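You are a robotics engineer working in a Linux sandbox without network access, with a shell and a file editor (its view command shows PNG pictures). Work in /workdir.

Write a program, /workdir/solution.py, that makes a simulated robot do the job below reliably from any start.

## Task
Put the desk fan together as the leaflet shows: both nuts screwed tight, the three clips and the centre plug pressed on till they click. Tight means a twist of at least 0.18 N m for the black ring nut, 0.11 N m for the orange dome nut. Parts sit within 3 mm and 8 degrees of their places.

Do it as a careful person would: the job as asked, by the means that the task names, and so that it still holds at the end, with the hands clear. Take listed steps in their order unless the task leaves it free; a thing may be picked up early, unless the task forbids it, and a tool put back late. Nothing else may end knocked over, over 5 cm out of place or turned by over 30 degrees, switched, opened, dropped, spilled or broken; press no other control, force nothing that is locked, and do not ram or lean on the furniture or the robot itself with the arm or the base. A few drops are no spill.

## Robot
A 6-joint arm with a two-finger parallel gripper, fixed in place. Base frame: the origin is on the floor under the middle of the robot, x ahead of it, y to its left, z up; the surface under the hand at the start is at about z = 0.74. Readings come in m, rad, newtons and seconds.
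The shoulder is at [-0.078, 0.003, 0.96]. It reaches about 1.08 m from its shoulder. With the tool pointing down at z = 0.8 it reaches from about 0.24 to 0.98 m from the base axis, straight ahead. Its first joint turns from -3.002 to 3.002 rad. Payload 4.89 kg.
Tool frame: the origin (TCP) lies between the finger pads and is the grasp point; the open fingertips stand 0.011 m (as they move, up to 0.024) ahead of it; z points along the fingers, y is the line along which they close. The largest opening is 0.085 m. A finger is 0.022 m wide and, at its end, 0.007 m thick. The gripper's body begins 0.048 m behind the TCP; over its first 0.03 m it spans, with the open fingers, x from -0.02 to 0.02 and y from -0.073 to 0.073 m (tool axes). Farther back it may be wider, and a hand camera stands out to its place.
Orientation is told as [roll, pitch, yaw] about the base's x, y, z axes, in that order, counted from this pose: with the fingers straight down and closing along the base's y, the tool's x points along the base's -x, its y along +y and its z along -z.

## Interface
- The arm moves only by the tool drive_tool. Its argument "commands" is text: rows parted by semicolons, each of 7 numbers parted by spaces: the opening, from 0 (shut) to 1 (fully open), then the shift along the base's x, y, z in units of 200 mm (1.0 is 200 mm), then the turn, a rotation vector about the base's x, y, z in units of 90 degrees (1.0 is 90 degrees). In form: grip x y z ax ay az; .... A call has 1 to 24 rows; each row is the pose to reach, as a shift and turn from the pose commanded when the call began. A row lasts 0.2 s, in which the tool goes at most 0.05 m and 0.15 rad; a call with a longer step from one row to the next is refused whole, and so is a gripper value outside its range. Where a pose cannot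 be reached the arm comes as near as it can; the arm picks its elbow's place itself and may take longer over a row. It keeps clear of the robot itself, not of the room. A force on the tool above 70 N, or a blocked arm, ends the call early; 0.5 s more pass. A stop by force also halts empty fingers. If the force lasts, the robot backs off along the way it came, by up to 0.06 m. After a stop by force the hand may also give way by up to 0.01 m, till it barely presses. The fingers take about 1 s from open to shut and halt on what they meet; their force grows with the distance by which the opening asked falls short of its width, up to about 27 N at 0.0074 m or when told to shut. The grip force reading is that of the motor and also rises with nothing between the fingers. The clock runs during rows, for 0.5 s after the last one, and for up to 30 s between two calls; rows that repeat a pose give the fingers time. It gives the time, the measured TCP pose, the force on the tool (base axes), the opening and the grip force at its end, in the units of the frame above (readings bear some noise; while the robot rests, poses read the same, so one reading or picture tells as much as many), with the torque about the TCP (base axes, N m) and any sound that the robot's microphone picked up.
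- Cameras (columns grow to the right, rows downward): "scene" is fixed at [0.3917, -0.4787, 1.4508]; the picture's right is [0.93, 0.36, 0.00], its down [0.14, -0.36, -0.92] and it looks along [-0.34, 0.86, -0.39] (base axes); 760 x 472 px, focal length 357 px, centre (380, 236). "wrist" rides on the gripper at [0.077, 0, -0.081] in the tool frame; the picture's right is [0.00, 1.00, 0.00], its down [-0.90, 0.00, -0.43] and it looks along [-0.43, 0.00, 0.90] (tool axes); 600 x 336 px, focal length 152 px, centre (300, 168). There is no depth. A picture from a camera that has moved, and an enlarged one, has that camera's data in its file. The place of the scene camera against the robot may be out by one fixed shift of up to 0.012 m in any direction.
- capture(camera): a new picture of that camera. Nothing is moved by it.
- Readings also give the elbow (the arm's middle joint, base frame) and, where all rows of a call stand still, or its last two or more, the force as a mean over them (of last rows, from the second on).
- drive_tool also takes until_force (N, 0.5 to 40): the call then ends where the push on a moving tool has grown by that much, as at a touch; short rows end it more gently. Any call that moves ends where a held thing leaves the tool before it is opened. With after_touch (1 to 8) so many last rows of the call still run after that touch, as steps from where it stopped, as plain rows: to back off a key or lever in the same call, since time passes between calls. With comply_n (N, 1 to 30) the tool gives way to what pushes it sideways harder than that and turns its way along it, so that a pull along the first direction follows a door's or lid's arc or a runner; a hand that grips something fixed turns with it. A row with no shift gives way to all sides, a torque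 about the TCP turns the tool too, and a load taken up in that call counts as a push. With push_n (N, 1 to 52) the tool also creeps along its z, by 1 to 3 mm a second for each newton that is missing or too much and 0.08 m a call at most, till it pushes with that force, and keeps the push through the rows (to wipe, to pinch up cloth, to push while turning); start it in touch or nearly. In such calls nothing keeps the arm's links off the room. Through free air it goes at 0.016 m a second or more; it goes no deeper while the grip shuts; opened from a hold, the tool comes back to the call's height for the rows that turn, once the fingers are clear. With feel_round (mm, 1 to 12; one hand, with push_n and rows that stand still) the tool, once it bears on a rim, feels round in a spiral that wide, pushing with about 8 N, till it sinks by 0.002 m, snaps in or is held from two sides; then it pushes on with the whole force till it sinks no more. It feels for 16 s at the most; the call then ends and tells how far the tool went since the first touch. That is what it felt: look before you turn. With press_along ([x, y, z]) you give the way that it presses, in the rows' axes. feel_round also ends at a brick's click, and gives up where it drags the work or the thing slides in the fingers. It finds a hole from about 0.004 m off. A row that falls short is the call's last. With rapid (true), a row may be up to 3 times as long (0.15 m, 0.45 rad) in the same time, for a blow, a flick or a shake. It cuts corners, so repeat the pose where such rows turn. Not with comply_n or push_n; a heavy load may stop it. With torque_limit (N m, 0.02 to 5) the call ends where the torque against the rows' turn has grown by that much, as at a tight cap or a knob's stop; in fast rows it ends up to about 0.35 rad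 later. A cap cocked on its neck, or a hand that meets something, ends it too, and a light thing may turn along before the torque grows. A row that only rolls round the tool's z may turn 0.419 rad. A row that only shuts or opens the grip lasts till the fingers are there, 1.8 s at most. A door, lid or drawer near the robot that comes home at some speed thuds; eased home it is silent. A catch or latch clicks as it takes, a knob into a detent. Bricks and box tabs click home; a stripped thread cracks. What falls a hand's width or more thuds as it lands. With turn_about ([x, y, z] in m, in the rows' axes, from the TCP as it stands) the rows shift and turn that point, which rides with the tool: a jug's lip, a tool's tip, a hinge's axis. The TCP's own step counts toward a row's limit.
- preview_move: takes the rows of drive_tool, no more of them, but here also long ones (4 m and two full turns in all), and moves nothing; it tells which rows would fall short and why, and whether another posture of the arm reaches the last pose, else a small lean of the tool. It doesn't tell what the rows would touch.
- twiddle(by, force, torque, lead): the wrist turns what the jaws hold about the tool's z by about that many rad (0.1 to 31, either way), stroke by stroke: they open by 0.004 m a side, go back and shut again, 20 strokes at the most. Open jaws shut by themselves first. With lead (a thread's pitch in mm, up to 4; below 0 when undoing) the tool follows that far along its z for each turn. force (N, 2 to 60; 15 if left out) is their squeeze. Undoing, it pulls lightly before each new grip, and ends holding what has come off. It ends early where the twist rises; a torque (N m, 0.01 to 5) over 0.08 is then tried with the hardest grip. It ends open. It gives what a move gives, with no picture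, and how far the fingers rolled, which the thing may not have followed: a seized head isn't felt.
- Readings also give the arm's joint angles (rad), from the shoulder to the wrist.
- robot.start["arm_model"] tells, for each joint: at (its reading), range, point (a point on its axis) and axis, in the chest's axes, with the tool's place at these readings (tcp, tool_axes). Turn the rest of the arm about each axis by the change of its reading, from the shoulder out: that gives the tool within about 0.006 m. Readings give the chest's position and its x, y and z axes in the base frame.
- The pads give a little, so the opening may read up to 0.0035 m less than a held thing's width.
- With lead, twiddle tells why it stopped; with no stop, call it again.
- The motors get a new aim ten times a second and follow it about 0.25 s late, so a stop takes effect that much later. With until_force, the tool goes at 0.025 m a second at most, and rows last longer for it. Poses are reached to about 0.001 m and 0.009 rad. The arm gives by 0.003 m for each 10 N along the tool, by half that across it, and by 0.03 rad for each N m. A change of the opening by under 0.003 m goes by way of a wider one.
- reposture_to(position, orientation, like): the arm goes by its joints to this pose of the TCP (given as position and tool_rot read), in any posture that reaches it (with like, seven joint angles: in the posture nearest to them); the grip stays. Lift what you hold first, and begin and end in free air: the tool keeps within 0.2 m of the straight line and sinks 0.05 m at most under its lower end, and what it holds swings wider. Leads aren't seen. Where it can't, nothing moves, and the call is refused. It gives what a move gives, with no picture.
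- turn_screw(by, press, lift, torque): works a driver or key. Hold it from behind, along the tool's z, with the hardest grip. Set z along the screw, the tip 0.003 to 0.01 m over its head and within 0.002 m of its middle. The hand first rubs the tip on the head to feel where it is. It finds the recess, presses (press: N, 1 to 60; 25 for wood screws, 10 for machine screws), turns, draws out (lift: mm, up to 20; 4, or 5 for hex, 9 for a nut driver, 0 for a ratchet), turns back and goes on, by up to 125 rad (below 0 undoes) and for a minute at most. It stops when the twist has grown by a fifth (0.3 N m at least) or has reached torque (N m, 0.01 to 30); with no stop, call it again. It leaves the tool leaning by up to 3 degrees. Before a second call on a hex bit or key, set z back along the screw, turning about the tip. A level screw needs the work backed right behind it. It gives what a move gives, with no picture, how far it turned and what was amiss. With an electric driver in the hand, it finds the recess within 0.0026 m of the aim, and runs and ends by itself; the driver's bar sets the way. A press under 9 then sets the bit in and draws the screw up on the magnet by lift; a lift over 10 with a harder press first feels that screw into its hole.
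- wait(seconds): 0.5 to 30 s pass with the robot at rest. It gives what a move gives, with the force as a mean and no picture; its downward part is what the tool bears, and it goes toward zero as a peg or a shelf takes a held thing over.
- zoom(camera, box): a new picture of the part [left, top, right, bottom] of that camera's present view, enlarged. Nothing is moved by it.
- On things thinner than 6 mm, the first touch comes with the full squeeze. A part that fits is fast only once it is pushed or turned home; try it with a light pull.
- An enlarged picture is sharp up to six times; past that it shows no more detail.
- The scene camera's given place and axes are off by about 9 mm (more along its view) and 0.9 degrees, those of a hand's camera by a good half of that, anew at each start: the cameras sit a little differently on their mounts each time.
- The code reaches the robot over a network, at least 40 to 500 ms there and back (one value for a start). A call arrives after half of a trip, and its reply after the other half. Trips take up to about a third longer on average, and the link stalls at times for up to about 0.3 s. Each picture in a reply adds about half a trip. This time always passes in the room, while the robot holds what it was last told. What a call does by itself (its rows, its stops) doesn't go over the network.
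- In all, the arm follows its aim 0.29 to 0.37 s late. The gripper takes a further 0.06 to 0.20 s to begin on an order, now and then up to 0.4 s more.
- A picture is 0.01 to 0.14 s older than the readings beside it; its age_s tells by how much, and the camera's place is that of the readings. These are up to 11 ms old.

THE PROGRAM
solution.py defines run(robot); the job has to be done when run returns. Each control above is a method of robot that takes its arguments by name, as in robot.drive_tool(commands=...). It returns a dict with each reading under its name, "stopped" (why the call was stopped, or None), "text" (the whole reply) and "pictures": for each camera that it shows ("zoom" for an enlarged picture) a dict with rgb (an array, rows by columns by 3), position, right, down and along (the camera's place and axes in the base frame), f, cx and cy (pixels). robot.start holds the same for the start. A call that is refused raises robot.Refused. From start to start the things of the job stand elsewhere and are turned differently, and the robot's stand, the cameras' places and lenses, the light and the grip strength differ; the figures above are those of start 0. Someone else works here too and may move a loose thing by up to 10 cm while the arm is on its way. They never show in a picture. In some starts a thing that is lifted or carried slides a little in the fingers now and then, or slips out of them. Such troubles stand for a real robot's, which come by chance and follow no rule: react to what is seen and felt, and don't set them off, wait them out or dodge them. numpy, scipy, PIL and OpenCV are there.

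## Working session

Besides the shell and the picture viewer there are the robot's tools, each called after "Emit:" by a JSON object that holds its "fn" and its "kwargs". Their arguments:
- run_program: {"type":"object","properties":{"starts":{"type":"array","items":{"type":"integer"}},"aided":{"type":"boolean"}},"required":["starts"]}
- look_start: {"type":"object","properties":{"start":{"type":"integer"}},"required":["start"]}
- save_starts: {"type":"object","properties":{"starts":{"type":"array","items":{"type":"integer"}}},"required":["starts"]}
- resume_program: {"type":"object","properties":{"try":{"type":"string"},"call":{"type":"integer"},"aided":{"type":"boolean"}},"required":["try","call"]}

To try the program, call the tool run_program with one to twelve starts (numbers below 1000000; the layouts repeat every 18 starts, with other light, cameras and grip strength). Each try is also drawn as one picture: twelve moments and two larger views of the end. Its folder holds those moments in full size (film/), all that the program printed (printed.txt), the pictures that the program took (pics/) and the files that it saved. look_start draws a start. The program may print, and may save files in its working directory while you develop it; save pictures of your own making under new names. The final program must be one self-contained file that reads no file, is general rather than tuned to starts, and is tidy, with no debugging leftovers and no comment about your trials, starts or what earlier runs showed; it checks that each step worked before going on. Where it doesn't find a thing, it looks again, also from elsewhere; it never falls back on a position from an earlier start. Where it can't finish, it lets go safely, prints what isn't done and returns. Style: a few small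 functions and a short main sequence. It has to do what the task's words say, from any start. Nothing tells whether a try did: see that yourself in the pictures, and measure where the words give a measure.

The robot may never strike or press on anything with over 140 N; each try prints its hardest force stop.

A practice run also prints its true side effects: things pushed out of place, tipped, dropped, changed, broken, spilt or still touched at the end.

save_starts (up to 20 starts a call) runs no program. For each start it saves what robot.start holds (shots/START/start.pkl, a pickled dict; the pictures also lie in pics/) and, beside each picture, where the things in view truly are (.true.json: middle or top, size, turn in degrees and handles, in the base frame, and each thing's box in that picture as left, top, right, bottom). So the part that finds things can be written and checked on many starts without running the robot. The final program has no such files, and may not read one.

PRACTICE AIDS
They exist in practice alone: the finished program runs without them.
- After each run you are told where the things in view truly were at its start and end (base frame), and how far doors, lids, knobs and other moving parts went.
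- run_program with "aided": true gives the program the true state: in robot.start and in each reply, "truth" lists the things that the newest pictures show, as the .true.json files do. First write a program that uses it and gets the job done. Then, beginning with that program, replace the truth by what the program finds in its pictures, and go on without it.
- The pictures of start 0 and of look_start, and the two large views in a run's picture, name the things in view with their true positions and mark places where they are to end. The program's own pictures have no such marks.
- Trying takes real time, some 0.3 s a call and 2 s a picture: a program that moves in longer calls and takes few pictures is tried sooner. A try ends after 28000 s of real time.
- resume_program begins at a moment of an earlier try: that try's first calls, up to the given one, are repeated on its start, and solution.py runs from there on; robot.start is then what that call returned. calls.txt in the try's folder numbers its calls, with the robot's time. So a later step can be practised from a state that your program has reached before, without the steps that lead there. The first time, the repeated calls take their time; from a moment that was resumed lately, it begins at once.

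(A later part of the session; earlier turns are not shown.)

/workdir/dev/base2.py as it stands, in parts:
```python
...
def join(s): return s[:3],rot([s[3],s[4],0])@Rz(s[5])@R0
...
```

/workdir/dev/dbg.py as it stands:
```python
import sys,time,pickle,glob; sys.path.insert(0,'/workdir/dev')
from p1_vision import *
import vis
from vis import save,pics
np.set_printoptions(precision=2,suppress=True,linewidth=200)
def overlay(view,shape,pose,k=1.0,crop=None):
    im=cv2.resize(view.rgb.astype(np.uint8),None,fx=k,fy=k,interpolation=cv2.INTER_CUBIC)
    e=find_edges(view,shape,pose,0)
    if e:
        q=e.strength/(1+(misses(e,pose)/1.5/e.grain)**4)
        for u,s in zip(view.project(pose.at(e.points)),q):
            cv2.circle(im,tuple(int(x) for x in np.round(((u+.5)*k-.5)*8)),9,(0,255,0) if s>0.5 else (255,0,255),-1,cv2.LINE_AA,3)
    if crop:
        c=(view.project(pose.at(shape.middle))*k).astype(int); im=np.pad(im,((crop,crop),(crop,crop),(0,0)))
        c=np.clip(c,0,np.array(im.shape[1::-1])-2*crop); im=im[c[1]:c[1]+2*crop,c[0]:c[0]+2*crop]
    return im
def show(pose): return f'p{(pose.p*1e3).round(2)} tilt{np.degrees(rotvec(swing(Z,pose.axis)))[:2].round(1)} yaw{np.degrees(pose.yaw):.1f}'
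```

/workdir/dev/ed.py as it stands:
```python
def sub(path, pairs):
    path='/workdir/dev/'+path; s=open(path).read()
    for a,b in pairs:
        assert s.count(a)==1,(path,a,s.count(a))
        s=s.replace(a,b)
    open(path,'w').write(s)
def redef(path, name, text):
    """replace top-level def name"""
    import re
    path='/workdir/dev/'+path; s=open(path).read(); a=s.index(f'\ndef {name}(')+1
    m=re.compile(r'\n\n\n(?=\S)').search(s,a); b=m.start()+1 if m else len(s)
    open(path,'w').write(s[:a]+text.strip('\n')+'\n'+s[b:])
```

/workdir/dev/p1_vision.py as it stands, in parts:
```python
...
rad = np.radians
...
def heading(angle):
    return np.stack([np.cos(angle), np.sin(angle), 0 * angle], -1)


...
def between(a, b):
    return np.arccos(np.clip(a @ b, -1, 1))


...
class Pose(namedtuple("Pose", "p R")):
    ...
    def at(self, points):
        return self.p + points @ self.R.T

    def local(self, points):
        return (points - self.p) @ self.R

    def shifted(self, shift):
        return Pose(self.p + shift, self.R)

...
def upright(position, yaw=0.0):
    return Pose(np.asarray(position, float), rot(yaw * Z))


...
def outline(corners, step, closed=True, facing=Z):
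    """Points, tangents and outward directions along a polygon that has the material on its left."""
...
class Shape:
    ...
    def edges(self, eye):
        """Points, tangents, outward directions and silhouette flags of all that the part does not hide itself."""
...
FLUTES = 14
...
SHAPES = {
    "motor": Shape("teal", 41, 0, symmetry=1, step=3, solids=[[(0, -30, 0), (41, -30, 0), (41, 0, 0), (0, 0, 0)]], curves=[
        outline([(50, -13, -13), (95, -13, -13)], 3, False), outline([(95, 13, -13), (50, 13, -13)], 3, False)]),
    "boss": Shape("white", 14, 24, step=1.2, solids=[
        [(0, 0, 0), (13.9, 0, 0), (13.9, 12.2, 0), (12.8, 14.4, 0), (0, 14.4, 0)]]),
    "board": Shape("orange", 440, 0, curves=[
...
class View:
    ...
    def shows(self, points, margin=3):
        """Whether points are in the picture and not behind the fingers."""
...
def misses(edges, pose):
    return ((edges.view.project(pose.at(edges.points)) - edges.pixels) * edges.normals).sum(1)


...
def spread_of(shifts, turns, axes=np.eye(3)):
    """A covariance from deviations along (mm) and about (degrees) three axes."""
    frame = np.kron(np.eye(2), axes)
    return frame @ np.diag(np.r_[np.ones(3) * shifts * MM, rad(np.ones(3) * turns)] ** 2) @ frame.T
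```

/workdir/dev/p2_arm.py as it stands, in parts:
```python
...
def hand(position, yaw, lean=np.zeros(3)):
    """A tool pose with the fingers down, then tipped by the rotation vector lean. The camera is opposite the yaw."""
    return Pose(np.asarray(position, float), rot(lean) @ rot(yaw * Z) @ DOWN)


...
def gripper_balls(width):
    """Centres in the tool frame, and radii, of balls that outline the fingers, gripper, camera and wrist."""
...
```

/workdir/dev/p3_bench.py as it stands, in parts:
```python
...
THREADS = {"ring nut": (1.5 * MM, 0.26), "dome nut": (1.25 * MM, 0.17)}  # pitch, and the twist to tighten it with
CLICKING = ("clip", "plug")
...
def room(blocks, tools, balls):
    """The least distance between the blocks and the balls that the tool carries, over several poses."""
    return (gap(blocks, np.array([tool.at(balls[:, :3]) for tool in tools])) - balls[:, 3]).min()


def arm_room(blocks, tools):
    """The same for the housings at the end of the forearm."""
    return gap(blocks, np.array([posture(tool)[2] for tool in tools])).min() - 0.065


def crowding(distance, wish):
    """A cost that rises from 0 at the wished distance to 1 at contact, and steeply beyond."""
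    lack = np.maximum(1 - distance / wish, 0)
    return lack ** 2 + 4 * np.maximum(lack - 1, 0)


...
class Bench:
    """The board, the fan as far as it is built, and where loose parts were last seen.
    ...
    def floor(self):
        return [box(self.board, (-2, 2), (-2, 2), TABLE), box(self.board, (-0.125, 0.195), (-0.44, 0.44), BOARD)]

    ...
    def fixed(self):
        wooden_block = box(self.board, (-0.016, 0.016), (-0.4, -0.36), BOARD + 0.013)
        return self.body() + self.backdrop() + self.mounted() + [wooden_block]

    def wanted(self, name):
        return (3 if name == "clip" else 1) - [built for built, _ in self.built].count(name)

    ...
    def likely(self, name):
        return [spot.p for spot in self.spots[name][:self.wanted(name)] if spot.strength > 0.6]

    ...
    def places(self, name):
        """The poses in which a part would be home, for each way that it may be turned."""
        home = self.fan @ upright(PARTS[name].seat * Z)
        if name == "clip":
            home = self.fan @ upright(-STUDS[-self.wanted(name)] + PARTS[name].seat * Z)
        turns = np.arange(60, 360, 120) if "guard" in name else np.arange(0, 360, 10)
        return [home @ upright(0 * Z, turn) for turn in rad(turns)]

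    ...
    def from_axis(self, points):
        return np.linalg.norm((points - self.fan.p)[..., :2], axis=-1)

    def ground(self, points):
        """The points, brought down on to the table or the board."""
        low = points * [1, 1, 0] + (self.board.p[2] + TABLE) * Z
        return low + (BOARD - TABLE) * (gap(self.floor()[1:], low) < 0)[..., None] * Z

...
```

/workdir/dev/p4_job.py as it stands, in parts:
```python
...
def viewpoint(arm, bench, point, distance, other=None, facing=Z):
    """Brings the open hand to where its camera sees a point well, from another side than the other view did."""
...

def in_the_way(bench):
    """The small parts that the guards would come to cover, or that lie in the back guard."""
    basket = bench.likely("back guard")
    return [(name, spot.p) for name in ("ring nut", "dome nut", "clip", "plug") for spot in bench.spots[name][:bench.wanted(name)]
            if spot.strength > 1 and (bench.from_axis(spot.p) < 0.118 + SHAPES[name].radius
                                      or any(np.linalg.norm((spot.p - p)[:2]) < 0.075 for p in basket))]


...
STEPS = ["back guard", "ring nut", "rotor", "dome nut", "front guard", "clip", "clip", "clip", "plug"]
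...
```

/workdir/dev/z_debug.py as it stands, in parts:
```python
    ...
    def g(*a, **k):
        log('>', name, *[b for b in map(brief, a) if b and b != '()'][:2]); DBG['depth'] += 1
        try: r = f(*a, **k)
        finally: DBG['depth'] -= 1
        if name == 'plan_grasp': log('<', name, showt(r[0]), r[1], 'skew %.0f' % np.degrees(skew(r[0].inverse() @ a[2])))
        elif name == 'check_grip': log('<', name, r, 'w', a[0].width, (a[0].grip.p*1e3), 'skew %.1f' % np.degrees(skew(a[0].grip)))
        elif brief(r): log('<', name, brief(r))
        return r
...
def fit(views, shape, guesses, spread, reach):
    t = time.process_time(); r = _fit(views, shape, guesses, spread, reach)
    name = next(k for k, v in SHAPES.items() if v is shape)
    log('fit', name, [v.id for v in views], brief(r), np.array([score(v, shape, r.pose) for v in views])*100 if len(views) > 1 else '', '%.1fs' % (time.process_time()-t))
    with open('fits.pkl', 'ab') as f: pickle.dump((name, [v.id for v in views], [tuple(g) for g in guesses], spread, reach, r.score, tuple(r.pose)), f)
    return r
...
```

```bash
cd /workdir; cat > /tmp/a.py <<'E'
exec(open('/workdir/dev/dbg2.py').read())
class A: 
    pose=hand(np.array([.4,.3,1.0]),.7)
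    def set_opening(s,w): pass
goals=[]
def travel(arm,bench,goal): goals.append(goal)
for c,yaw in (([.626,.343,.814],45),([.35,.585,.814],90)):
  b=Bench(upright(c,rad(yaw)))
  for n in STEPS[:3]: b.built.append((n,b.places(n)[0]))
  for r in (0.02,0.04,.07,.09,.11,.13,.16):
    out=[]
    for a in (0,60,120,180):
        p=b.ground(b.fan.at(r*heading(rad(a))))+.008*Z; t=time.time()
        viewpoint(A(),b,p,.081); g=goals[-1]
        out.append('d%.0f lean%.0f room%.0f (%.1fs)'%(g.local(p)[2]*1e3,np.degrees(between(-g.axis,Z)),room(b.fixed()+b.floor(),[g],gripper_balls(.085))*1e3,time.time()-t))
    print(r,*out,sep=' | ')
E
python3 /tmp/a.py
```

```text
0.02 | d121 lean0 room14 (7.0s) | d121 lean34 room11 (6.2s) | d121 lean34 room12 (5.0s) | d121 lean34 room12 (4.4s)
0.04 | d171 lean34 room17 (6.6s) | d121 lean34 room18 (4.0s) | d121 lean34 room18 (4.0s) | d121 lean34 room19 (4.5s)
0.07 | d121 lean0 room14 (3.7s) | d81 lean34 room18 (2.5s) | d81 lean34 room15 (2.1s) | d81 lean34 room20 (1.5s)
0.09 | d121 lean0 room13 (4.0s) | d81 lean17 room13 (2.2s) | d81 lean17 room20 (1.0s) | d81 lean17 room19 (0.4s)
0.11 | d81 lean34 room12 (2.7s) | d81 lean17 room16 (0.7s) | d81 lean0 room18 (0.3s) | d81 lean0 room18 (0.3s)
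0.13 | d79 lean34 room12 (2.9s) | d81 lean0 room23 (0.4s) | d81 lean0 room29 (0.3s) | d81 lean0 room15 (0.3s)
0.16 | d81 lean17 room18 (0.7s) | d81 lean0 room25 (0.4s) | d81 lean0 room20 (0.3s) | d81 lean0 room36 (0.3s)
0.02 | d171 lean34 room18 (7.3s) | d121 lean34 room12 (5.3s) | d121 lean34 room12 (5.0s) | d121 lean34 room11 (5.0s)
0.04 | d171 lean34 room17 (7.0s) | d121 lean34 room17 (3.5s) | d121 lean34 room14 (4.0s) | d121 lean34 room16 (4.1s)
0.07 | d121 lean0 room14 (2.9s) | d81 lean34 room20 (2.6s) | d81 lean34 room18 (1.2s) | d81 lean34 room17 (1.7s)
0.09 | d121 lean0 room13 (3.0s) | d81 lean17 room17 (1.1s) | d81 lean17 room17 (0.5s) | d81 lean17 room16 (0.9s)
0.11 | d81 lean34 room12 (2.8s) | d81 lean17 room20 (1.0s) | d81 lean0 room14 (0.5s) | d81 lean0 room14 (0.5s)
0.13 | d81 lean34 room13 (2.9s) | d81 lean0 room16 (0.3s) | d81 lean0 room33 (0.3s) | d81 lean0 room15 (0.3s)
0.16 | d81 lean17 room19 (1.1s) | d81 lean0 room21 (0.3s) | d81 lean0 room60 (0.3s) | d81 lean0 room15 (0.3s)
```

```bash
cd /workdir; awk 'length>120 {print FILENAME":"FNR": "$0}' dev/p?_*.py; python3 -m pyflakes --version 2>&1 | head -1
```

```text
dev/p1_vision.py:178:     "motor": Shape("teal", 41, 0, symmetry=1, step=3, solids=[[(0, -30, 0), (41, -30, 0), (41, 0, 0), (0, 0, 0)]], curves=[
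dev/p1_vision.py:198:         [(0, 12, 0), (4.3, 12, 0), (4.3, 0.8, 1), (5.1, 0, 0), (13.85, 0, 1), (13.7, 11.7, 0), (11.4, 13.8, 0), (6, 16.2, 0),
dev/p1_vision.py:299:     contrast = np.clip(2 * (level[:, :5].mean(1) - level[:, -5:].mean(1)), 0, 1)[silhouette].sum() / (silhouette.sum() + 1)
dev/p3_bench.py:158:         votes += np.sqrt(np.clip(cv2.erode(light, ring) - light, 0, 1.5)) * (cv2.erode(colour, ring) > 1) * view.shows(grid)
dev/p4_job.py:44:             options += [(cost + extra, tool.shifted(-back * tool.axis)) for back, extra in ((0, 0), (0.04, 2), (0.09, 3))]
dev/p4_job.py:85: CALIBRATION = [(0, 0, (0, 0, 0.3)), (-1.5, -0.6, (0, 0, 0.1)), (-1.5, 0.6, (0.1, 0, 0.06)), (0, 0.6, (0.05, -0.13, 0.1)),
dev/p4_job.py:109:         edges = [find_edges(view, SHAPES[name], pose, 0) for view, pose in zip(views, poses) for name in ("motor", "boss")]
dev/p4_job.py:120:            [(0.08, -0.42, 90), (-0.13, -0.22, 0), (-0.13, 0.22, 0), (0.08, 0.42, -90), (0.12, 0.1, -90), (0, -0.15, 90)]]
dev/p4_job.py:158:         wave = np.clip(misses(edges, pose) / edges.grain, -5, 5) * edges.strength * np.exp(1j * FLUTES * np.arctan2(y, x))
dev/p4_job.py:289:     """Grasps on the short end of an overturned rotor's hub, where the blades leave room, leaning so as to turn it over."""
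dev/p4_job.py:332:         return (6 * crowding(room(blocks, [tool], balls), 0.009) + 3 * crowding(room(bench.floor(), [tool], balls), 0.003)
dev/p4_job.py:362:         steady = fit([view], shape, [guess], spread_of((0.3 if fresh else 0.03, 0.2, 0.01), (0.5, 0.15, 1), axes), 0.001)
dev/p4_job.py:521:     """Sets the open fingers about a nut on its thread, the last joint at roll; returns the nut's height, if it is there."""
dev/p4_job.py:660:     return [(name, spot.p) for name in ("ring nut", "dome nut", "clip", "plug") for spot in bench.spots[name][:bench.wanted(name)]
python3.13: No module named pyflakes
```

```bash
cd /workdir; cat > /tmp/e.py <<'E'
exec(open('/workdir/dev/ed.py').read())
sub('p1_vision.py',[
('''step=3, solids=[[(0, -30, 0), (41, -30, 0), (41, 0, 0), (0, 0, 0)]], curves=[
        outline([(50, -13, -13), (95, -13, -13)], 3, False), outline([(95, 13, -13), (50, 13, -13)], 3, False)]),''',
'''step=3, solids=[
        [(0, -30, 0), (41, -30, 0), (41, 0, 0), (0, 0, 0)]], curves=[
        outline([(50, -13, -13), (95, -13, -13)], 3, False), outline([(95, 13, -13), (50, 13, -13)], 3, False)]),'''),
('''(13.7, 11.7, 0), (11.4, 13.8, 0), (6, 16.2, 0),
         (0, 17, 0)]]''','''(13.7, 11.7, 0), (11.4, 13.8, 0),
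         (6, 16.2, 0), (0, 17, 0)]]'''),
('''    contrast = np.clip(2 * (level[:, :5].mean(1) - level[:, -5:].mean(1)), 0, 1)[silhouette].sum() / (silhouette.sum() + 1)
''','''    drop = np.clip(2 * (level[:, :5].mean(1) - level[:, -5:].mean(1)), 0, 1)
    contrast = drop[silhouette].sum() / (silhouette.sum() + 1)
''')])
sub('p3_bench.py',[
('''        votes += np.sqrt(np.clip(cv2.erode(light, ring) - light, 0, 1.5)) * (cv2.erode(colour, ring) > 1) * view.shows(grid)
''','''        hollow = np.clip(cv2.erode(light, ring) - light, 0, 1.5)
        votes += np.sqrt(hollow) * (cv2.erode(colour, ring) > 1) * view.shows(grid)
''')])
sub('p4_job.py',[
('''[(cost + extra, tool.shifted(-back * tool.axis)) for back, extra in ((0, 0), (0.04, 2), (0.09, 3))]''',
 '''[(cost + more, tool @ upright(-back * Z)) for back, more in ((0, 0), (0.04, 2), (0.09, 3))]'''),
('''(-1.5, 0.6, (0.1, 0, 0.06)), (0, 0.6, (0.05, -0.13, 0.1)),
               (0, -0.6, (0.05, 0.13, 0.1)), (1.5, -0.6, (0, 0, 0.1)), (1.5, 0, (0, 0, 0.1))]''',
'''(-1.5, 0.6, (0.1, 0, 0.06)),
               (0, 0.6, (0.05, -0.13, 0.1)), (0, -0.6, (0.05, 0.13, 0.1)),
               (1.5, -0.6, (0, 0, 0.1)), (1.5, 0, (0, 0, 0.1))]'''),
('''for view, pose in zip(views, poses) for name in ("motor", "boss")]''','''for view, pose in zip(views, poses)
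                 for name in ("motor", "boss")]'''),
('''(0.08, 0.42, -90), (0.12, 0.1, -90), (0, -0.15, 90)]]''','''(0.08, 0.42, -90), (0.12, 0.1, -90),
            (0, -0.15, 90)]]'''),
('''        wave = np.clip(misses(edges, pose) / edges.grain, -5, 5) * edges.strength * np.exp(1j * FLUTES * np.arctan2(y, x))
''','''        bulge = np.clip(misses(edges, pose) / edges.grain, -5, 5) * edges.strength
        wave = bulge * np.exp(1j * FLUTES * np.arctan2(y, x))
'''),
('''"""Grasps on the short end of an overturned rotor's hub, where the blades leave room, leaning so as to turn it over."""''',
 '''"""Grasps on the short end of an overturned rotor's hub, between the blades, leaning so as to turn it over."""'''),
('''        return (6 * crowding(room(blocks, [tool], balls), 0.009) + 3 * crowding(room(bench.floor(), [tool], balls), 0.003)
                + 6 * crowding(room(blocks, way_in, balls), 0.006) + sum(3 * crowding(angle, 0.8) for angle in likeness)
                + 6 * crowding(arm_room(blocks + bench.floor(), [tool] + way_in), 0.02))
''','''        return (6 * crowding(room(blocks, [tool], balls), 0.009) + 6 * crowding(room(blocks, way_in, balls), 0.006)
                + 3 * crowding(room(bench.floor(), [tool], balls), 0.003)
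                + 6 * crowding(arm_room(blocks + bench.floor(), [tool] + way_in), 0.02)
                + sum(3 * crowding(angle, 0.8) for angle in likeness))
'''),
('''        steady = fit([view], shape, [guess], spread_of((0.3 if fresh else 0.03, 0.2, 0.01), (0.5, 0.15, 1), axes), 0.001)
''','''        unmoved = spread_of((0.3 if fresh else 0.03, 0.2, 0.01), (0.5, 0.15, 1), axes)
        steady = fit([view], shape, [guess], unmoved, 0.001)
'''),
('''"""Sets the open fingers about a nut on its thread, the last joint at roll; returns the nut's height, if it is there."""''',
 '''"""Sets the open fingers about a nut on its thread, the last joint at roll; returns the nut's height, or None."""'''),
])
redef('p4_job.py','in_the_way','''def in_the_way(bench):
    """The small parts that the guards would come to cover, or that lie in the back guard."""
    small = [(name, spot.p) for name in (*THREADS, *CLICKING) for spot in bench.spots[name][:bench.wanted(name)]
             if spot.strength > 1]
    return [(name, point) for name, point in small if bench.from_axis(point) < 0.118 + SHAPES[name].radius
            or any(np.linalg.norm((point - guard)[:2]) < 0.075 for guard in bench.likely("back guard"))]
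''')
E
python3 /tmp/e.py; awk 'length>120 {print FILENAME":"FNR": "$0}' dev/p?_*.py; dev/mk.sh z_debug.py; python3 - <<'E'
import ast,re
s=''.join(open('/workdir/dev/'+f).read() for f in ('p1_vision.py','p2_arm.py','p3_bench.py','p4_job.py'))
t=ast.parse(s)
names=set()
for n in ast.walk(t):
    if isinstance(n,(ast.FunctionDef,ast.ClassDef)): names.add(n.name)
    if isinstance(n,ast.Name) and isinstance(n.ctx,ast.Store): names.add(n.id)
print([n for n in names if len(re.findall(r'\b'+n+r'\b',s))<2])
E
```

```text
['run', '__matmul__']
```

Emit:
{"fn": "run_program", "kwargs": {"starts": [72,73,74,75,76,78,80,81,84,85,87,89]}}

```text
start 72: the program ran to its end; ended at 937 s after 419 calls; force stops 0; side effects: none; picture: runs/023_start72/film.png
truly, at the start (base frame, m): back guard middle [0.038, 0.662, 0.779], turned 20.0 degrees; blue rotor middle [-0.176, 0.542, 0.765], turned -165.0 degrees; front guard middle [0.475, 0.646, 0.774], turned 91.0 degrees; black ring nut middle [0.167, 0.483, 0.759], turned -120.0 degrees; orange dome nut middle [0.497, 0.417, 0.748], turned 96.0 degrees; teal stud clip middle [0.637, 0.654, 0.76], turned -120.0 degrees; teal stud clip middle [0.355, 0.644, 0.76], turned 105.0 degrees; teal stud clip middle [0.632, 0.492, 0.76], turned -63.0 degrees; teal centre plug middle [0.52, 0.493, 0.763], turned -108.0 degrees; fan body middle [0.25, 0.635, 0.812], turned 0.0 degrees; fan kit board middle [0.25, 0.62, 0.772], turned 0.0 degrees
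truly, at the end (base frame, m): back guard middle [0.248, 0.576, 0.841], turned -1.0 degrees; blue rotor middle [0.246, 0.581, 0.851], turned 166.0 degrees; front guard middle [0.256, 0.59, 0.876], turned 119.0 degrees; black ring nut middle [0.248, 0.584, 0.824], turned -122.0 degrees; teal stud clip middle [0.332, 0.632, 0.866], turned 54.0 degrees; teal stud clip middle [0.165, 0.634, 0.866], turned -38.0 degrees; teal stud clip middle [0.247, 0.488, 0.866], turned -6.0 degrees; teal centre plug middle [0.248, 0.585, 0.899], turned -90.0 degrees; fan body middle [0.249, 0.634, 0.812], turned 0.0 degrees; fan kit board middle [0.25, 0.62, 0.772], turned 0.0 degrees; fan leaflet middle [0.25, 0.897, 0.873], turned 0.0 degrees
The fan is put together.

start 73: the program ran to its end; ended at 787 s after 425 calls; force stops 0; side effects: none; picture: runs/023_start73/film.png
truly, at the start (base frame, m): back guard middle [0.47, 0.638, 0.779], turned -40.0 degrees; blue rotor middle [0.23, 0.53, 0.76], turned -156.0 degrees; front guard middle [0.76, 0.317, 0.774], turned -60.0 degrees; black ring nut middle [0.322, 0.427, 0.747], turned 171.0 degrees; orange dome nut middle [0.687, 0.112, 0.76], turned 165.0 degrees; teal stud clip middle [0.721, 0.151, 0.76], turned 75.0 degrees; teal stud clip middle [0.862, 0.176, 0.76], turned -122.0 degrees; teal stud clip middle [0.548, 0.302, 0.76], turned 143.0 degrees; teal centre plug middle [0.566, 0.18, 0.751], turned 143.0 degrees; fan body middle [0.59, 0.449, 0.812], turned -45.0 degrees; fan kit board middle [0.58, 0.438, 0.772], turned -45.0 degrees
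truly, at the end (base frame, m): back guard middle [0.547, 0.409, 0.841], turned -47.0 degrees; blue rotor middle [0.552, 0.411, 0.851], turned -178.0 degrees; front guard middle [0.547, 0.41, 0.876], turned -47.0 degrees; black ring nut middle [0.554, 0.415, 0.824], turned 157.0 degrees; teal stud clip middle [0.646, 0.387, 0.866], turned -124.0 degrees; teal stud clip middle [0.531, 0.509, 0.866], turned 150.0 degrees; teal stud clip middle [0.484, 0.349, 0.866], turned -176.0 degrees; teal centre plug middle [0.553, 0.416, 0.899], turned 163.0 degrees; fan body middle [0.59, 0.449, 0.812], turned -47.0 degrees; fan kit board middle [0.58, 0.439, 0.772], turned -45.0 degrees; fan leaflet middle [0.775, 0.634, 0.873], turned -45.0 degrees
The fan is put together.

start 74: the program ran to its end; ended at 960 s after 438 calls; force stops 0; side effects: none; picture: runs/023_start74/film.png
truly, at the start (base frame, m): back guard middle [0.188, 0.612, 0.779], turned 20.0 degrees; blue rotor middle [0.119, 0.378, 0.757], turned 159.0 degrees; front guard middle [0.568, 0.622, 0.774], turned -90.0 degrees; black ring nut middle [0.254, 0.368, 0.747], turned -22.0 degrees; orange dome nut middle [0.832, 0.482, 0.76], turned -91.0 degrees; teal stud clip middle [0.422, 0.427, 0.76], turned 61.0 degrees; teal stud clip middle [0.618, 0.369, 0.748], turned 46.0 degrees; teal stud clip middle [0.791, 0.422, 0.76], turned 147.0 degrees; teal centre plug middle [0.808, 0.59, 0.763], turned 78.0 degrees; fan body middle [0.4, 0.585, 0.812], turned 0.0 degrees; fan kit board middle [0.4, 0.57, 0.772], turned 0.0 degrees
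truly, at the end (base frame, m): back guard middle [0.399, 0.526, 0.841], turned 0.0 degrees; blue rotor middle [0.396, 0.531, 0.851], turned 146.0 degrees; front guard middle [0.391, 0.539, 0.876], turned -120.0 degrees; black ring nut middle [0.399, 0.534, 0.824], turned -37.0 degrees; teal stud clip middle [0.399, 0.438, 0.866], turned 136.0 degrees; teal stud clip middle [0.316, 0.583, 0.866], turned 5.0 degrees; teal stud clip middle [0.483, 0.582, 0.866], turned -21.0 degrees; teal centre plug middle [0.399, 0.535, 0.899], turned 94.0 degrees; fan body middle [0.399, 0.584, 0.812], turned 0.0 degrees; fan kit board middle [0.4, 0.57, 0.772], turned 0.0 degrees; fan leaflet middle [0.4, 0.847, 0.873], turned 0.0 degrees
The fan is put together.

start 75: the program ran to its end; ended at 1051 s after 494 calls; force stops 0; side effects: none; picture: runs/023_start75/film.png
truly, at the start (base frame, m): back guard middle [0.53, 0.476, 0.779], turned -25.0 degrees; blue rotor middle [0.28, 0.415, 0.759], turned -50.0 degrees; front guard middle [0.863, 0.157, 0.774], turned 140.0 degrees; black ring nut middle [0.518, 0.163, 0.747], turned 51.0 degrees; orange dome nut middle [0.822, -0.055, 0.76], turned 123.0 degrees; teal stud clip middle [0.629, 0.122, 0.76], turned -49.0 degrees; teal stud clip middle [0.785, -0.023, 0.76], turned 64.0 degrees; teal centre plug middle [0.694, -0.016, 0.751], turned 108.0 degrees
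truly, at the end (base frame, m): back guard middle [0.618, 0.266, 0.841], turned -47.0 degrees; blue rotor middle [0.628, 0.273, 0.851], turned -57.0 degrees; front guard middle [0.623, 0.28, 0.876], turned -167.0 degrees; black ring nut middle [0.624, 0.272, 0.824], turned 36.0 degrees; teal stud clip middle [0.717, 0.245, 0.866], turned 62.0 degrees; teal stud clip middle [0.554, 0.206, 0.866], turned 117.0 degrees; teal stud clip middle [0.602, 0.366, 0.866], turned 79.0 degrees; teal centre plug middle [0.625, 0.272, 0.899], turned 100.0 degrees; fan body middle [0.66, 0.306, 0.812], turned -46.0 degrees; fan kit board middle [0.651, 0.297, 0.772], turned -45.0 degrees; fan leaflet middle [0.846, 0.493, 0.873], turned -45.0 degrees
The fan is put together.

start 76: the program ran to its end; ended at 938 s after 415 calls; force stops 0; side effects: none; picture: runs/023_start76/film.png
truly, at the start (base frame, m): back guard middle [0.188, 0.662, 0.779], turned 20.0 degrees; blue rotor middle [-0.001, 0.45, 0.763], turned -89.0 degrees; front guard middle [0.613, 0.662, 0.774], turned -15.0 degrees; black ring nut middle [0.305, 0.415, 0.747], turned 22.0 degrees; orange dome nut middle [0.564, 0.423, 0.748], turned 71.0 degrees; teal centre plug middle [0.622, 0.437, 0.751], turned 170.0 degrees; fan body middle [0.4, 0.635, 0.812], turned 0.0 degrees
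truly, at the end (base frame, m): back guard middle [0.4, 0.576, 0.841], turned -1.0 degrees; blue rotor middle [0.402, 0.581, 0.851], turned -133.0 degrees; front guard middle [0.399, 0.576, 0.876], turned -1.0 degrees; black ring nut middle [0.4, 0.585, 0.824], turned 28.0 degrees; teal stud clip middle [0.398, 0.488, 0.866], turned 18.0 degrees; teal stud clip middle [0.318, 0.635, 0.866], turned -106.0 degrees; teal stud clip middle [0.485, 0.631, 0.866], turned 101.0 degrees; teal centre plug middle [0.4, 0.584, 0.899], turned 41.0 degrees; fan body middle [0.401, 0.635, 0.812], turned -1.0 degrees; fan kit board middle [0.4, 0.62, 0.772], turned 0.0 degrees; fan leaflet middle [0.366, 0.899, 0.873], turned -1.0 degrees
The fan is put together.

start 78: the program ran to its end; ended at 866 s after 389 calls; force stops 0; side effects: none; picture: runs/023_start78/film.png
truly, at the start (base frame, m): back guard middle [0.088, 0.612, 0.779], turned 20.0 degrees; blue rotor middle [-0.054, 0.494, 0.765], turned 0.0 degrees; front guard middle [0.508, 0.611, 0.774], turned 112.0 degrees; black ring nut middle [0.324, 0.398, 0.755], turned 142.0 degrees; orange dome nut middle [0.224, 0.428, 0.76], turned -103.0 degrees; teal stud clip middle [0.482, 0.431, 0.76], turned 43.0 degrees; teal stud clip middle [0.581, 0.393, 0.748], turned -54.0 degrees; teal centre plug middle [0.725, 0.466, 0.763], turned 69.0 degrees; fan body middle [0.3, 0.585, 0.812], turned 0.0 degrees; fan kit board middle [0.3, 0.57, 0.772], turned 0.0 degrees
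truly, at the end (base frame, m): back guard middle [0.301, 0.525, 0.841], turned 1.0 degrees; blue rotor middle [0.304, 0.537, 0.851], turned -38.0 degrees; front guard middle [0.308, 0.538, 0.876], turned 121.0 degrees; black ring nut middle [0.301, 0.534, 0.824], turned 154.0 degrees; teal stud clip middle [0.217, 0.581, 0.866], turned -16.0 degrees; teal stud clip middle [0.384, 0.584, 0.866], turned 76.0 degrees; teal stud clip middle [0.303, 0.438, 0.866], turned -50.0 degrees; teal centre plug middle [0.301, 0.534, 0.899], turned 88.0 degrees; fan body middle [0.3, 0.584, 0.812], turned 1.0 degrees; fan kit board middle [0.3, 0.57, 0.772], turned 0.0 degrees; fan leaflet middle [0.278, 0.849, 0.873], turned -1.0 degrees
The fan is put together.

start 80: the program ran to its end; ended at 1090 s after 455 calls; force stops 0; side effects: none; picture: runs/023_start80/film.png
truly, at the start (base frame, m): back guard middle [0.088, 0.662, 0.779], turned 20.0 degrees; blue rotor middle [-0.116, 0.494, 0.765], turned -178.0 degrees; front guard middle [0.476, 0.663, 0.774], turned 177.0 degrees; black ring nut middle [0.072, 0.486, 0.759], turned 83.0 degrees; orange dome nut middle [0.336, 0.425, 0.749], turned -135.0 degrees; teal stud clip middle [0.659, 0.434, 0.748], turned -168.0 degrees; teal stud clip middle [0.625, 0.533, 0.76], turned -57.0 degrees; teal stud clip middle [0.78, 0.584, 0.748], turned -139.0 degrees; teal centre plug middle [0.689, 0.524, 0.763], turned 135.0 degrees; fan body middle [0.3, 0.635, 0.812], turned 0.0 degrees; fan kit board middle [0.3, 0.62, 0.772], turned 0.0 degrees
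truly, at the end (base frame, m): back guard middle [0.298, 0.577, 0.841], turned -2.0 degrees; blue rotor middle [0.296, 0.584, 0.851], turned 144.0 degrees; front guard middle [0.291, 0.591, 0.876], turned -122.0 degrees; black ring nut middle [0.299, 0.586, 0.824], turned 64.0 degrees; teal stud clip middle [0.384, 0.631, 0.866], turned 14.0 degrees; teal stud clip middle [0.217, 0.637, 0.866], turned -123.0 degrees; teal stud clip middle [0.295, 0.49, 0.866], turned -87.0 degrees; teal centre plug middle [0.299, 0.587, 0.899], turned 158.0 degrees; fan body middle [0.3, 0.636, 0.812], turned -2.0 degrees; fan kit board middle [0.3, 0.62, 0.772], turned 0.0 degrees; fan leaflet middle [0.3, 0.897, 0.873], turned 0.0 degrees
The fan is put together.

start 81: the program ran to its end; ended at 1114 s after 467 calls; force stops 0; side effects: none; picture: runs/023_start81/film.png
truly, at the start (base frame, m): back guard middle [0.238, 0.612, 0.779], turned 20.0 degrees; blue rotor middle [0.023, 0.426, 0.765], turned 12.0 degrees; front guard middle [0.689, 0.599, 0.774], turned 102.0 degrees; black ring nut middle [0.245, 0.44, 0.759], turned 43.0 degrees; orange dome nut middle [0.531, 0.705, 0.76], turned -166.0 degrees; teal stud clip middle [0.861, 0.583, 0.76], turned 168.0 degrees; teal stud clip middle [0.465, 0.443, 0.76], turned 106.0 degrees; teal stud clip middle [0.53, 0.517, 0.76], turned 152.0 degrees; teal centre plug middle [0.623, 0.416, 0.763], turned 142.0 degrees; fan body middle [0.45, 0.585, 0.812], turned 0.0 degrees
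truly, at the end (base frame, m): back guard middle [0.448, 0.524, 0.841], turned -2.0 degrees; blue rotor middle [0.452, 0.536, 0.851], turned -30.0 degrees; front guard middle [0.456, 0.536, 0.876], turned 118.0 degrees; black ring nut middle [0.449, 0.533, 0.824], turned -25.0 degrees; teal stud clip middle [0.366, 0.583, 0.866], turned 162.0 degrees; teal stud clip middle [0.533, 0.579, 0.866], turned -77.0 degrees; teal stud clip middle [0.446, 0.436, 0.866], turned -141.0 degrees; teal centre plug middle [0.449, 0.532, 0.899], turned 156.0 degrees; fan body middle [0.45, 0.583, 0.812], turned -1.0 degrees; fan kit board middle [0.45, 0.57, 0.772], turned 0.0 degrees; fan leaflet middle [0.45, 0.847, 0.873], turned 0.0 degrees
The fan is put together.

start 84: the program ran to its end; ended at 1059 s after 447 calls; force stops 0; side effects: none; picture: runs/023_start84/film.png
truly, at the start (base frame, m): back guard middle [0.238, 0.612, 0.779], turned 20.0 degrees; blue rotor middle [0.096, 0.494, 0.765], turned 0.0 degrees; front guard middle [0.706, 0.628, 0.774], turned 5.0 degrees; black ring nut middle [0.385, 0.43, 0.759], turned -80.0 degrees; orange dome nut middle [0.481, 0.713, 0.76], turned -157.0 degrees; teal stud clip middle [0.744, 0.365, 0.748], turned 14.0 degrees; teal stud clip middle [0.559, 0.427, 0.76], turned 144.0 degrees; teal centre plug middle [0.533, 0.376, 0.751], turned -150.0 degrees
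truly, at the end (base frame, m): back guard middle [0.448, 0.525, 0.841], turned -2.0 degrees; blue rotor middle [0.452, 0.536, 0.851], turned -31.0 degrees; front guard middle [0.448, 0.525, 0.876], turned -2.0 degrees; black ring nut middle [0.449, 0.534, 0.824], turned -61.0 degrees; teal stud clip middle [0.445, 0.437, 0.866], turned 42.0 degrees; teal stud clip middle [0.534, 0.579, 0.866], turned -168.0 degrees; teal stud clip middle [0.367, 0.585, 0.866], turned 24.0 degrees; teal centre plug middle [0.448, 0.533, 0.899], turned -162.0 degrees; fan body middle [0.45, 0.584, 0.812], turned -2.0 degrees; fan kit board middle [0.45, 0.57, 0.772], turned 0.0 degrees; fan leaflet middle [0.45, 0.847, 0.873], turned 0.0 degrees
The fan is put together.

start 85: the program ran to its end; ended at 1057 s after 441 calls; force stops 0; side effects: none; picture: runs/023_start85/film.png
truly, at the start (base frame, m): back guard middle [0.138, 0.612, 0.779], turned 20.0 degrees; blue rotor middle [0.183, 0.374, 0.757], turned 98.0 degrees; front guard middle [0.563, 0.612, 0.774], turned -15.0 degrees; black ring nut middle [-0.026, 0.394, 0.754], turned 92.0 degrees; orange dome nut middle [0.292, 0.39, 0.748], turned -29.0 degrees; teal stud clip middle [0.409, 0.423, 0.76], turned 159.0 degrees; teal centre plug middle [0.724, 0.574, 0.763], turned -26.0 degrees
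truly, at the end (base frame, m): back guard middle [0.348, 0.527, 0.841], turned -1.0 degrees; blue rotor middle [0.345, 0.537, 0.851], turned 93.0 degrees; front guard middle [0.348, 0.528, 0.876], turned -1.0 degrees; black ring nut middle [0.349, 0.536, 0.824], turned 41.0 degrees; teal stud clip middle [0.266, 0.586, 0.866], turned -82.0 degrees; teal stud clip middle [0.433, 0.583, 0.866], turned -16.0 degrees; teal stud clip middle [0.347, 0.439, 0.866], turned -55.0 degrees; teal centre plug middle [0.348, 0.536, 0.899], turned -71.0 degrees; fan body middle [0.35, 0.586, 0.812], turned -1.0 degrees; fan kit board middle [0.35, 0.57, 0.772], turned 0.0 degrees; fan leaflet middle [0.35, 0.847, 0.873], turned 0.0 degrees
The fan is put together.

start 87: the program ran to its end; ended at 933 s after 408 calls; force stops 0; side effects: none; picture: runs/023_start87/film.png
truly, at the start (base frame, m): back guard middle [0.83, -0.318, 0.779], turned -115.0 degrees; blue rotor middle [0.92, -0.075, 0.763], turned 32.0 degrees; front guard middle [0.555, -0.584, 0.774], turned -141.0 degrees; black ring nut middle [0.501, -0.372, 0.759], turned -118.0 degrees; orange dome nut middle [0.263, -0.559, 0.748], turned -153.0 degrees; teal stud clip middle [0.38, -0.463, 0.747], turned -132.0 degrees; teal stud clip middle [0.382, -0.431, 0.748], turned 92.0 degrees; teal stud clip middle [0.393, -0.735, 0.76], turned -139.0 degrees; teal centre plug middle [0.341, -0.78, 0.751], turned 48.0 degrees; fan body middle [0.661, -0.449, 0.812], turned -135.0 degrees
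truly, at the end (base frame, m): back guard middle [0.619, -0.406, 0.841], turned -137.0 degrees; blue rotor middle [0.629, -0.412, 0.851], turned -64.0 degrees; front guard middle [0.619, -0.407, 0.876], turned -137.0 degrees; black ring nut middle [0.625, -0.412, 0.824], turned -98.0 degrees; teal stud clip middle [0.598, -0.505, 0.866], turned -118.0 degrees; teal stud clip middle [0.559, -0.343, 0.866], turned 113.0 degrees; teal stud clip middle [0.719, -0.39, 0.866], turned 134.0 degrees; teal centre plug middle [0.625, -0.413, 0.899], turned 123.0 degrees; fan body middle [0.66, -0.448, 0.812], turned -136.0 degrees; fan kit board middle [0.65, -0.439, 0.772], turned -135.0 degrees; fan leaflet middle [0.846, -0.634, 0.873], turned -135.0 degrees
The fan is put together.

start 89: the program ran to its end; ended at 984 s after 443 calls; force stops 0; side effects: none; picture: runs/023_start89/film.png
truly, at the start (base frame, m): back guard middle [0.138, 0.612, 0.779], turned 20.0 degrees; blue rotor middle [-0.062, 0.416, 0.765], turned -90.0 degrees; front guard middle [0.534, 0.604, 0.774], turned 94.0 degrees; black ring nut middle [-0.024, 0.532, 0.759], turned 13.0 degrees; orange dome nut middle [0.702, 0.641, 0.76], turned -46.0 degrees; teal stud clip middle [0.361, 0.434, 0.76], turned -122.0 degrees; teal stud clip middle [0.783, 0.505, 0.76], turned -175.0 degrees; teal stud clip middle [0.518, 0.382, 0.748], turned 22.0 degrees; teal centre plug middle [0.613, 0.396, 0.751], turned -56.0 degrees
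truly, at the end (base frame, m): back guard middle [0.348, 0.526, 0.841], turned -2.0 degrees; blue rotor middle [0.35, 0.531, 0.851], turned -134.0 degrees; front guard middle [0.356, 0.539, 0.876], turned 118.0 degrees; black ring nut middle [0.348, 0.534, 0.824], turned -68.0 degrees; teal stud clip middle [0.433, 0.58, 0.866], turned 57.0 degrees; teal stud clip middle [0.266, 0.586, 0.866], turned 124.0 degrees; teal stud clip middle [0.345, 0.438, 0.866], turned 176.0 degrees; teal centre plug middle [0.348, 0.535, 0.899], turned -94.0 degrees; fan body middle [0.35, 0.584, 0.812], turned -1.0 degrees; fan kit board middle [0.35, 0.57, 0.772], turned 0.0 degrees; fan leaflet middle [0.35, 0.847, 0.873], turned 0.0 degrees
The fan is put together.
```

```bash
cd /workdir; cp solution.py dev/sol_023_dbg.py; python3 dev/an.py 023; grep -c "rose to the torque" runs/023_*/log.txt; grep -h "heard" runs/023_*/log.txt | sed 's/.*heard/heard/' | cut -c1-30 | sort | uniq -c
```

```text
023_start72 L0 t937 picks 13: 80 set_down; 309 rotor p[-176.2 546.1 752.2] tilt[0.2 0.2] yaw58.1 pick False; 309 rotor p[-176.2 546.1 752.2] tilt[0.2 0.2] yaw58.1 put_on False; 532 !stopped in row 7: the held thing left the too; 532 front guard p[465.8 646. 751.8] tilt[ 0.1 -0. ] yaw0.5 LOST w0.0; 532 front guard p[465.8 646. 751.8] tilt[ 0.1 -0. ] yaw0.5 insert False; 532 front guard p[465.8 646. 751.8] tilt[ 0.1 -0. ] yaw0.5 put_on False; 532 survey; 816 set_down; 828 clip p[354.6 644. 752. ] tilt[0. 0.] yaw-5.8 put_on False => The fan is put together.
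023_start73 L1 t787 picks 10: 81 set_down => The fan is put together.
023_start74 L2 t960 picks 11: 88 set_down; 406 !stopped in row 1: the held thing left the too; 406 dome nut p[832.8 481.8 750.9] tilt[-0. 0.] yaw12.8 LOST w0.0; 406 dome nut p[832.8 481.8 750.9] tilt[-0. 0.] yaw12.8 insert False; 406 dome nut p[832.8 481.8 750.9] tilt[-0. 0.] yaw12.8 put_on False; 458 survey => The fan is put together.
023_start75 L3 t1051 picks 11: 84 back guard p[533.9 484.2 751.9] tilt[-0.1 -0.1] yaw125.0 slid [ 0 -1  6  0]; 290 !heard: thud/stopped in row 16: the held thing left the to; 290 rotor p[277.9 414. 745.3] tilt[ 6. -6.7] yaw29.3 LOST w0.0; 290 rotor p[277.9 414. 745.3] tilt[ 6. -6.7] yaw29.3 insert False; 290 rotor p[277.9 414. 745.3] tilt[ 6. -6.7] yaw29.3 put_on False; 290 survey; 361 rotor p[492. 293. 752.1] tilt[ 0.1 -0.5] yaw29.6 slid [ 4  0  0 -9]; 414 !heard: thud/stopped in row 18: the held thing left the to; 414 dome nut p[821.5 -55.4 751.8] tilt[0. 0.] yaw5.4 LOST w0.0; 414 dome nut p[821.5 -55.4 751.8] tilt[0. 0.] yaw5.4 insert False; 414 dome nut p[821.5 -55.4 751.8] tilt[0. 0.] yaw5.4 put_on False; 464 survey; 656 survey; 681 survey; 705 survey => The fan is put together.
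023_start76 L4 t938 picks 11: 634 set_down; 643 clip p[722.8 399.9 746.9] tilt[-83.6 -33.1] yaw-25.1 put_on False; 801 !stopped in row 13: the held thing left the to; 801 plug p[616.8 434.4 742. ] tilt[-15.6 29.4] yaw26.7 LOST w0.0; 801 plug p[616.8 434.4 742. ] tilt[-15.6 29.4] yaw26.7 insert False; 801 plug p[616.8 434.4 742. ] tilt[-15.6 29.4] yaw26.7 put_on False; 922 press plug p[399.9 584.7 888.2] tilt[-0. 0.] yaw89.5 => The fan is put together.
023_start78 L6 t866 picks 10: 94 set_down => The fan is put together.
023_start80 L8 t1090 picks 12: 432 set_down; 446 dome nut p[336.4 424.9 756.9] tilt[-92.7 152.8] yaw-122.8 put_on False; 491 set_down; 494 !out of reach, approached as far as the arm ca; 495 !out of reach, approached as far as the arm ca; 498 !out of reach, approached as far as the arm ca; 510 dome nut p[316.1 386.4 756.9] tilt[ 35.1 175.3] yaw163.8 put_on False; 545 set_down; 557 dome nut p[319.2 362.4 752.9] tilt[-39.8 -79.1] yaw-3.4 put_on False => The fan is put together.
023_start81 L9 t1114 picks 13: 5 !out of reach, approached as far as the arm ca; 97 set_down; 142 set_down; 189 back guard p[234.9 619.6 751.8] tilt[-0.1 -0. ] yaw50.0 slid [ 0 -1  6  0]; 486 !heard: thud/stopped in row 12: the held thing left the to; 486 dome nut p[531. 704.7 751.7] tilt[0. 0.] yaw6.3 LOST w0.0004; 486 dome nut p[531. 704.7 751.7] tilt[0. 0.] yaw6.3 insert False; 486 dome nut p[531. 704.7 751.7] tilt[0. 0.] yaw6.3 put_on False; 981 set_down; 992 clip p[861. 582.5 752.4] tilt[-0. 0.] yaw-20.6 put_on False => The fan is put together.
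023_start84 L12 t1059 picks 12: 93 set_down; 200 !stopped in row 4: the held thing left the too; 204 ring nut p[358.1 349.4 739.9] tilt[-0. 0.] yaw3.9 LOST w0.0; 204 ring nut p[358.1 349.4 739.9] tilt[-0. 0.] yaw3.9 insert False; 204 ring nut p[358.1 349.4 739.9] tilt[-0. 0.] yaw3.9 put_on False; 254 survey; 258 !out of reach, approached as far as the arm ca; 261 !out of reach, approached as far as the arm ca; 263 !out of reach, approached as far as the arm ca; 266 !out of reach, approached as far as the arm ca; 782 set_down; 794 clip p[812. 348.2 747. ] tilt[-88. 3.4] yaw-10.3 put_on False => The fan is put together.
023_start85 L13 t1057 picks 11: 98 set_down; 134 back guard p[134.9 620. 751.8] tilt[ 0. -0.1] yaw50.0 pick False; 134 back guard p[134.9 620. 751.8] tilt[ 0. -0.1] yaw50.0 put_on False; 134 survey; 319 ring nut p[-26.2 396.2 747. ] tilt[19.1 -0.3] yaw11.5 slid [-1  0 -2  1]; 1042 plug p[726.3 568.4 754.4] tilt[-30.1 -14.1] yaw-6.9 slid [1 0 3 0] => The fan is put together.
023_start87 L15 t933 picks 11: 96 set_down; 606 front guard p[ 560.7 -590.3 751.9] tilt[0. 0.] yaw9.1 slid [-3 -1  3  4]; 720 set_down; 735 clip p[ 385.9 -468.6 746.9] tilt[-60.1 -65.8] yaw5.3 put_on False => The fan is put together.
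023_start89 L17 t984 picks 12: 88 set_down; 632 set_down; 646 clip p[517.2 382.2 755.9] tilt[-168.2 -61.5] yaw51.8 put_on False; 706 set_down; 716 clip p[497.2 297.6 746.3] tilt[-75.4 -44. ] yaw-12.3 put_on False => The fan is put together.
runs/023_start72/log.txt:2
runs/023_start73/log.txt:2
runs/023_start74/log.txt:2
runs/023_start75/log.txt:2
runs/023_start76/log.txt:2
runs/023_start78/log.txt:2
runs/023_start80/log.txt:2
runs/023_start81/log.txt:2
runs/023_start84/log.txt:2
runs/023_start85/log.txt:2
runs/023_start87/log.txt:2
runs/023_start89/log.txt:2
     20 heard: snap
     28 heard: snap / stopped in row 1
      3 heard: thud / stopped in row 1
```

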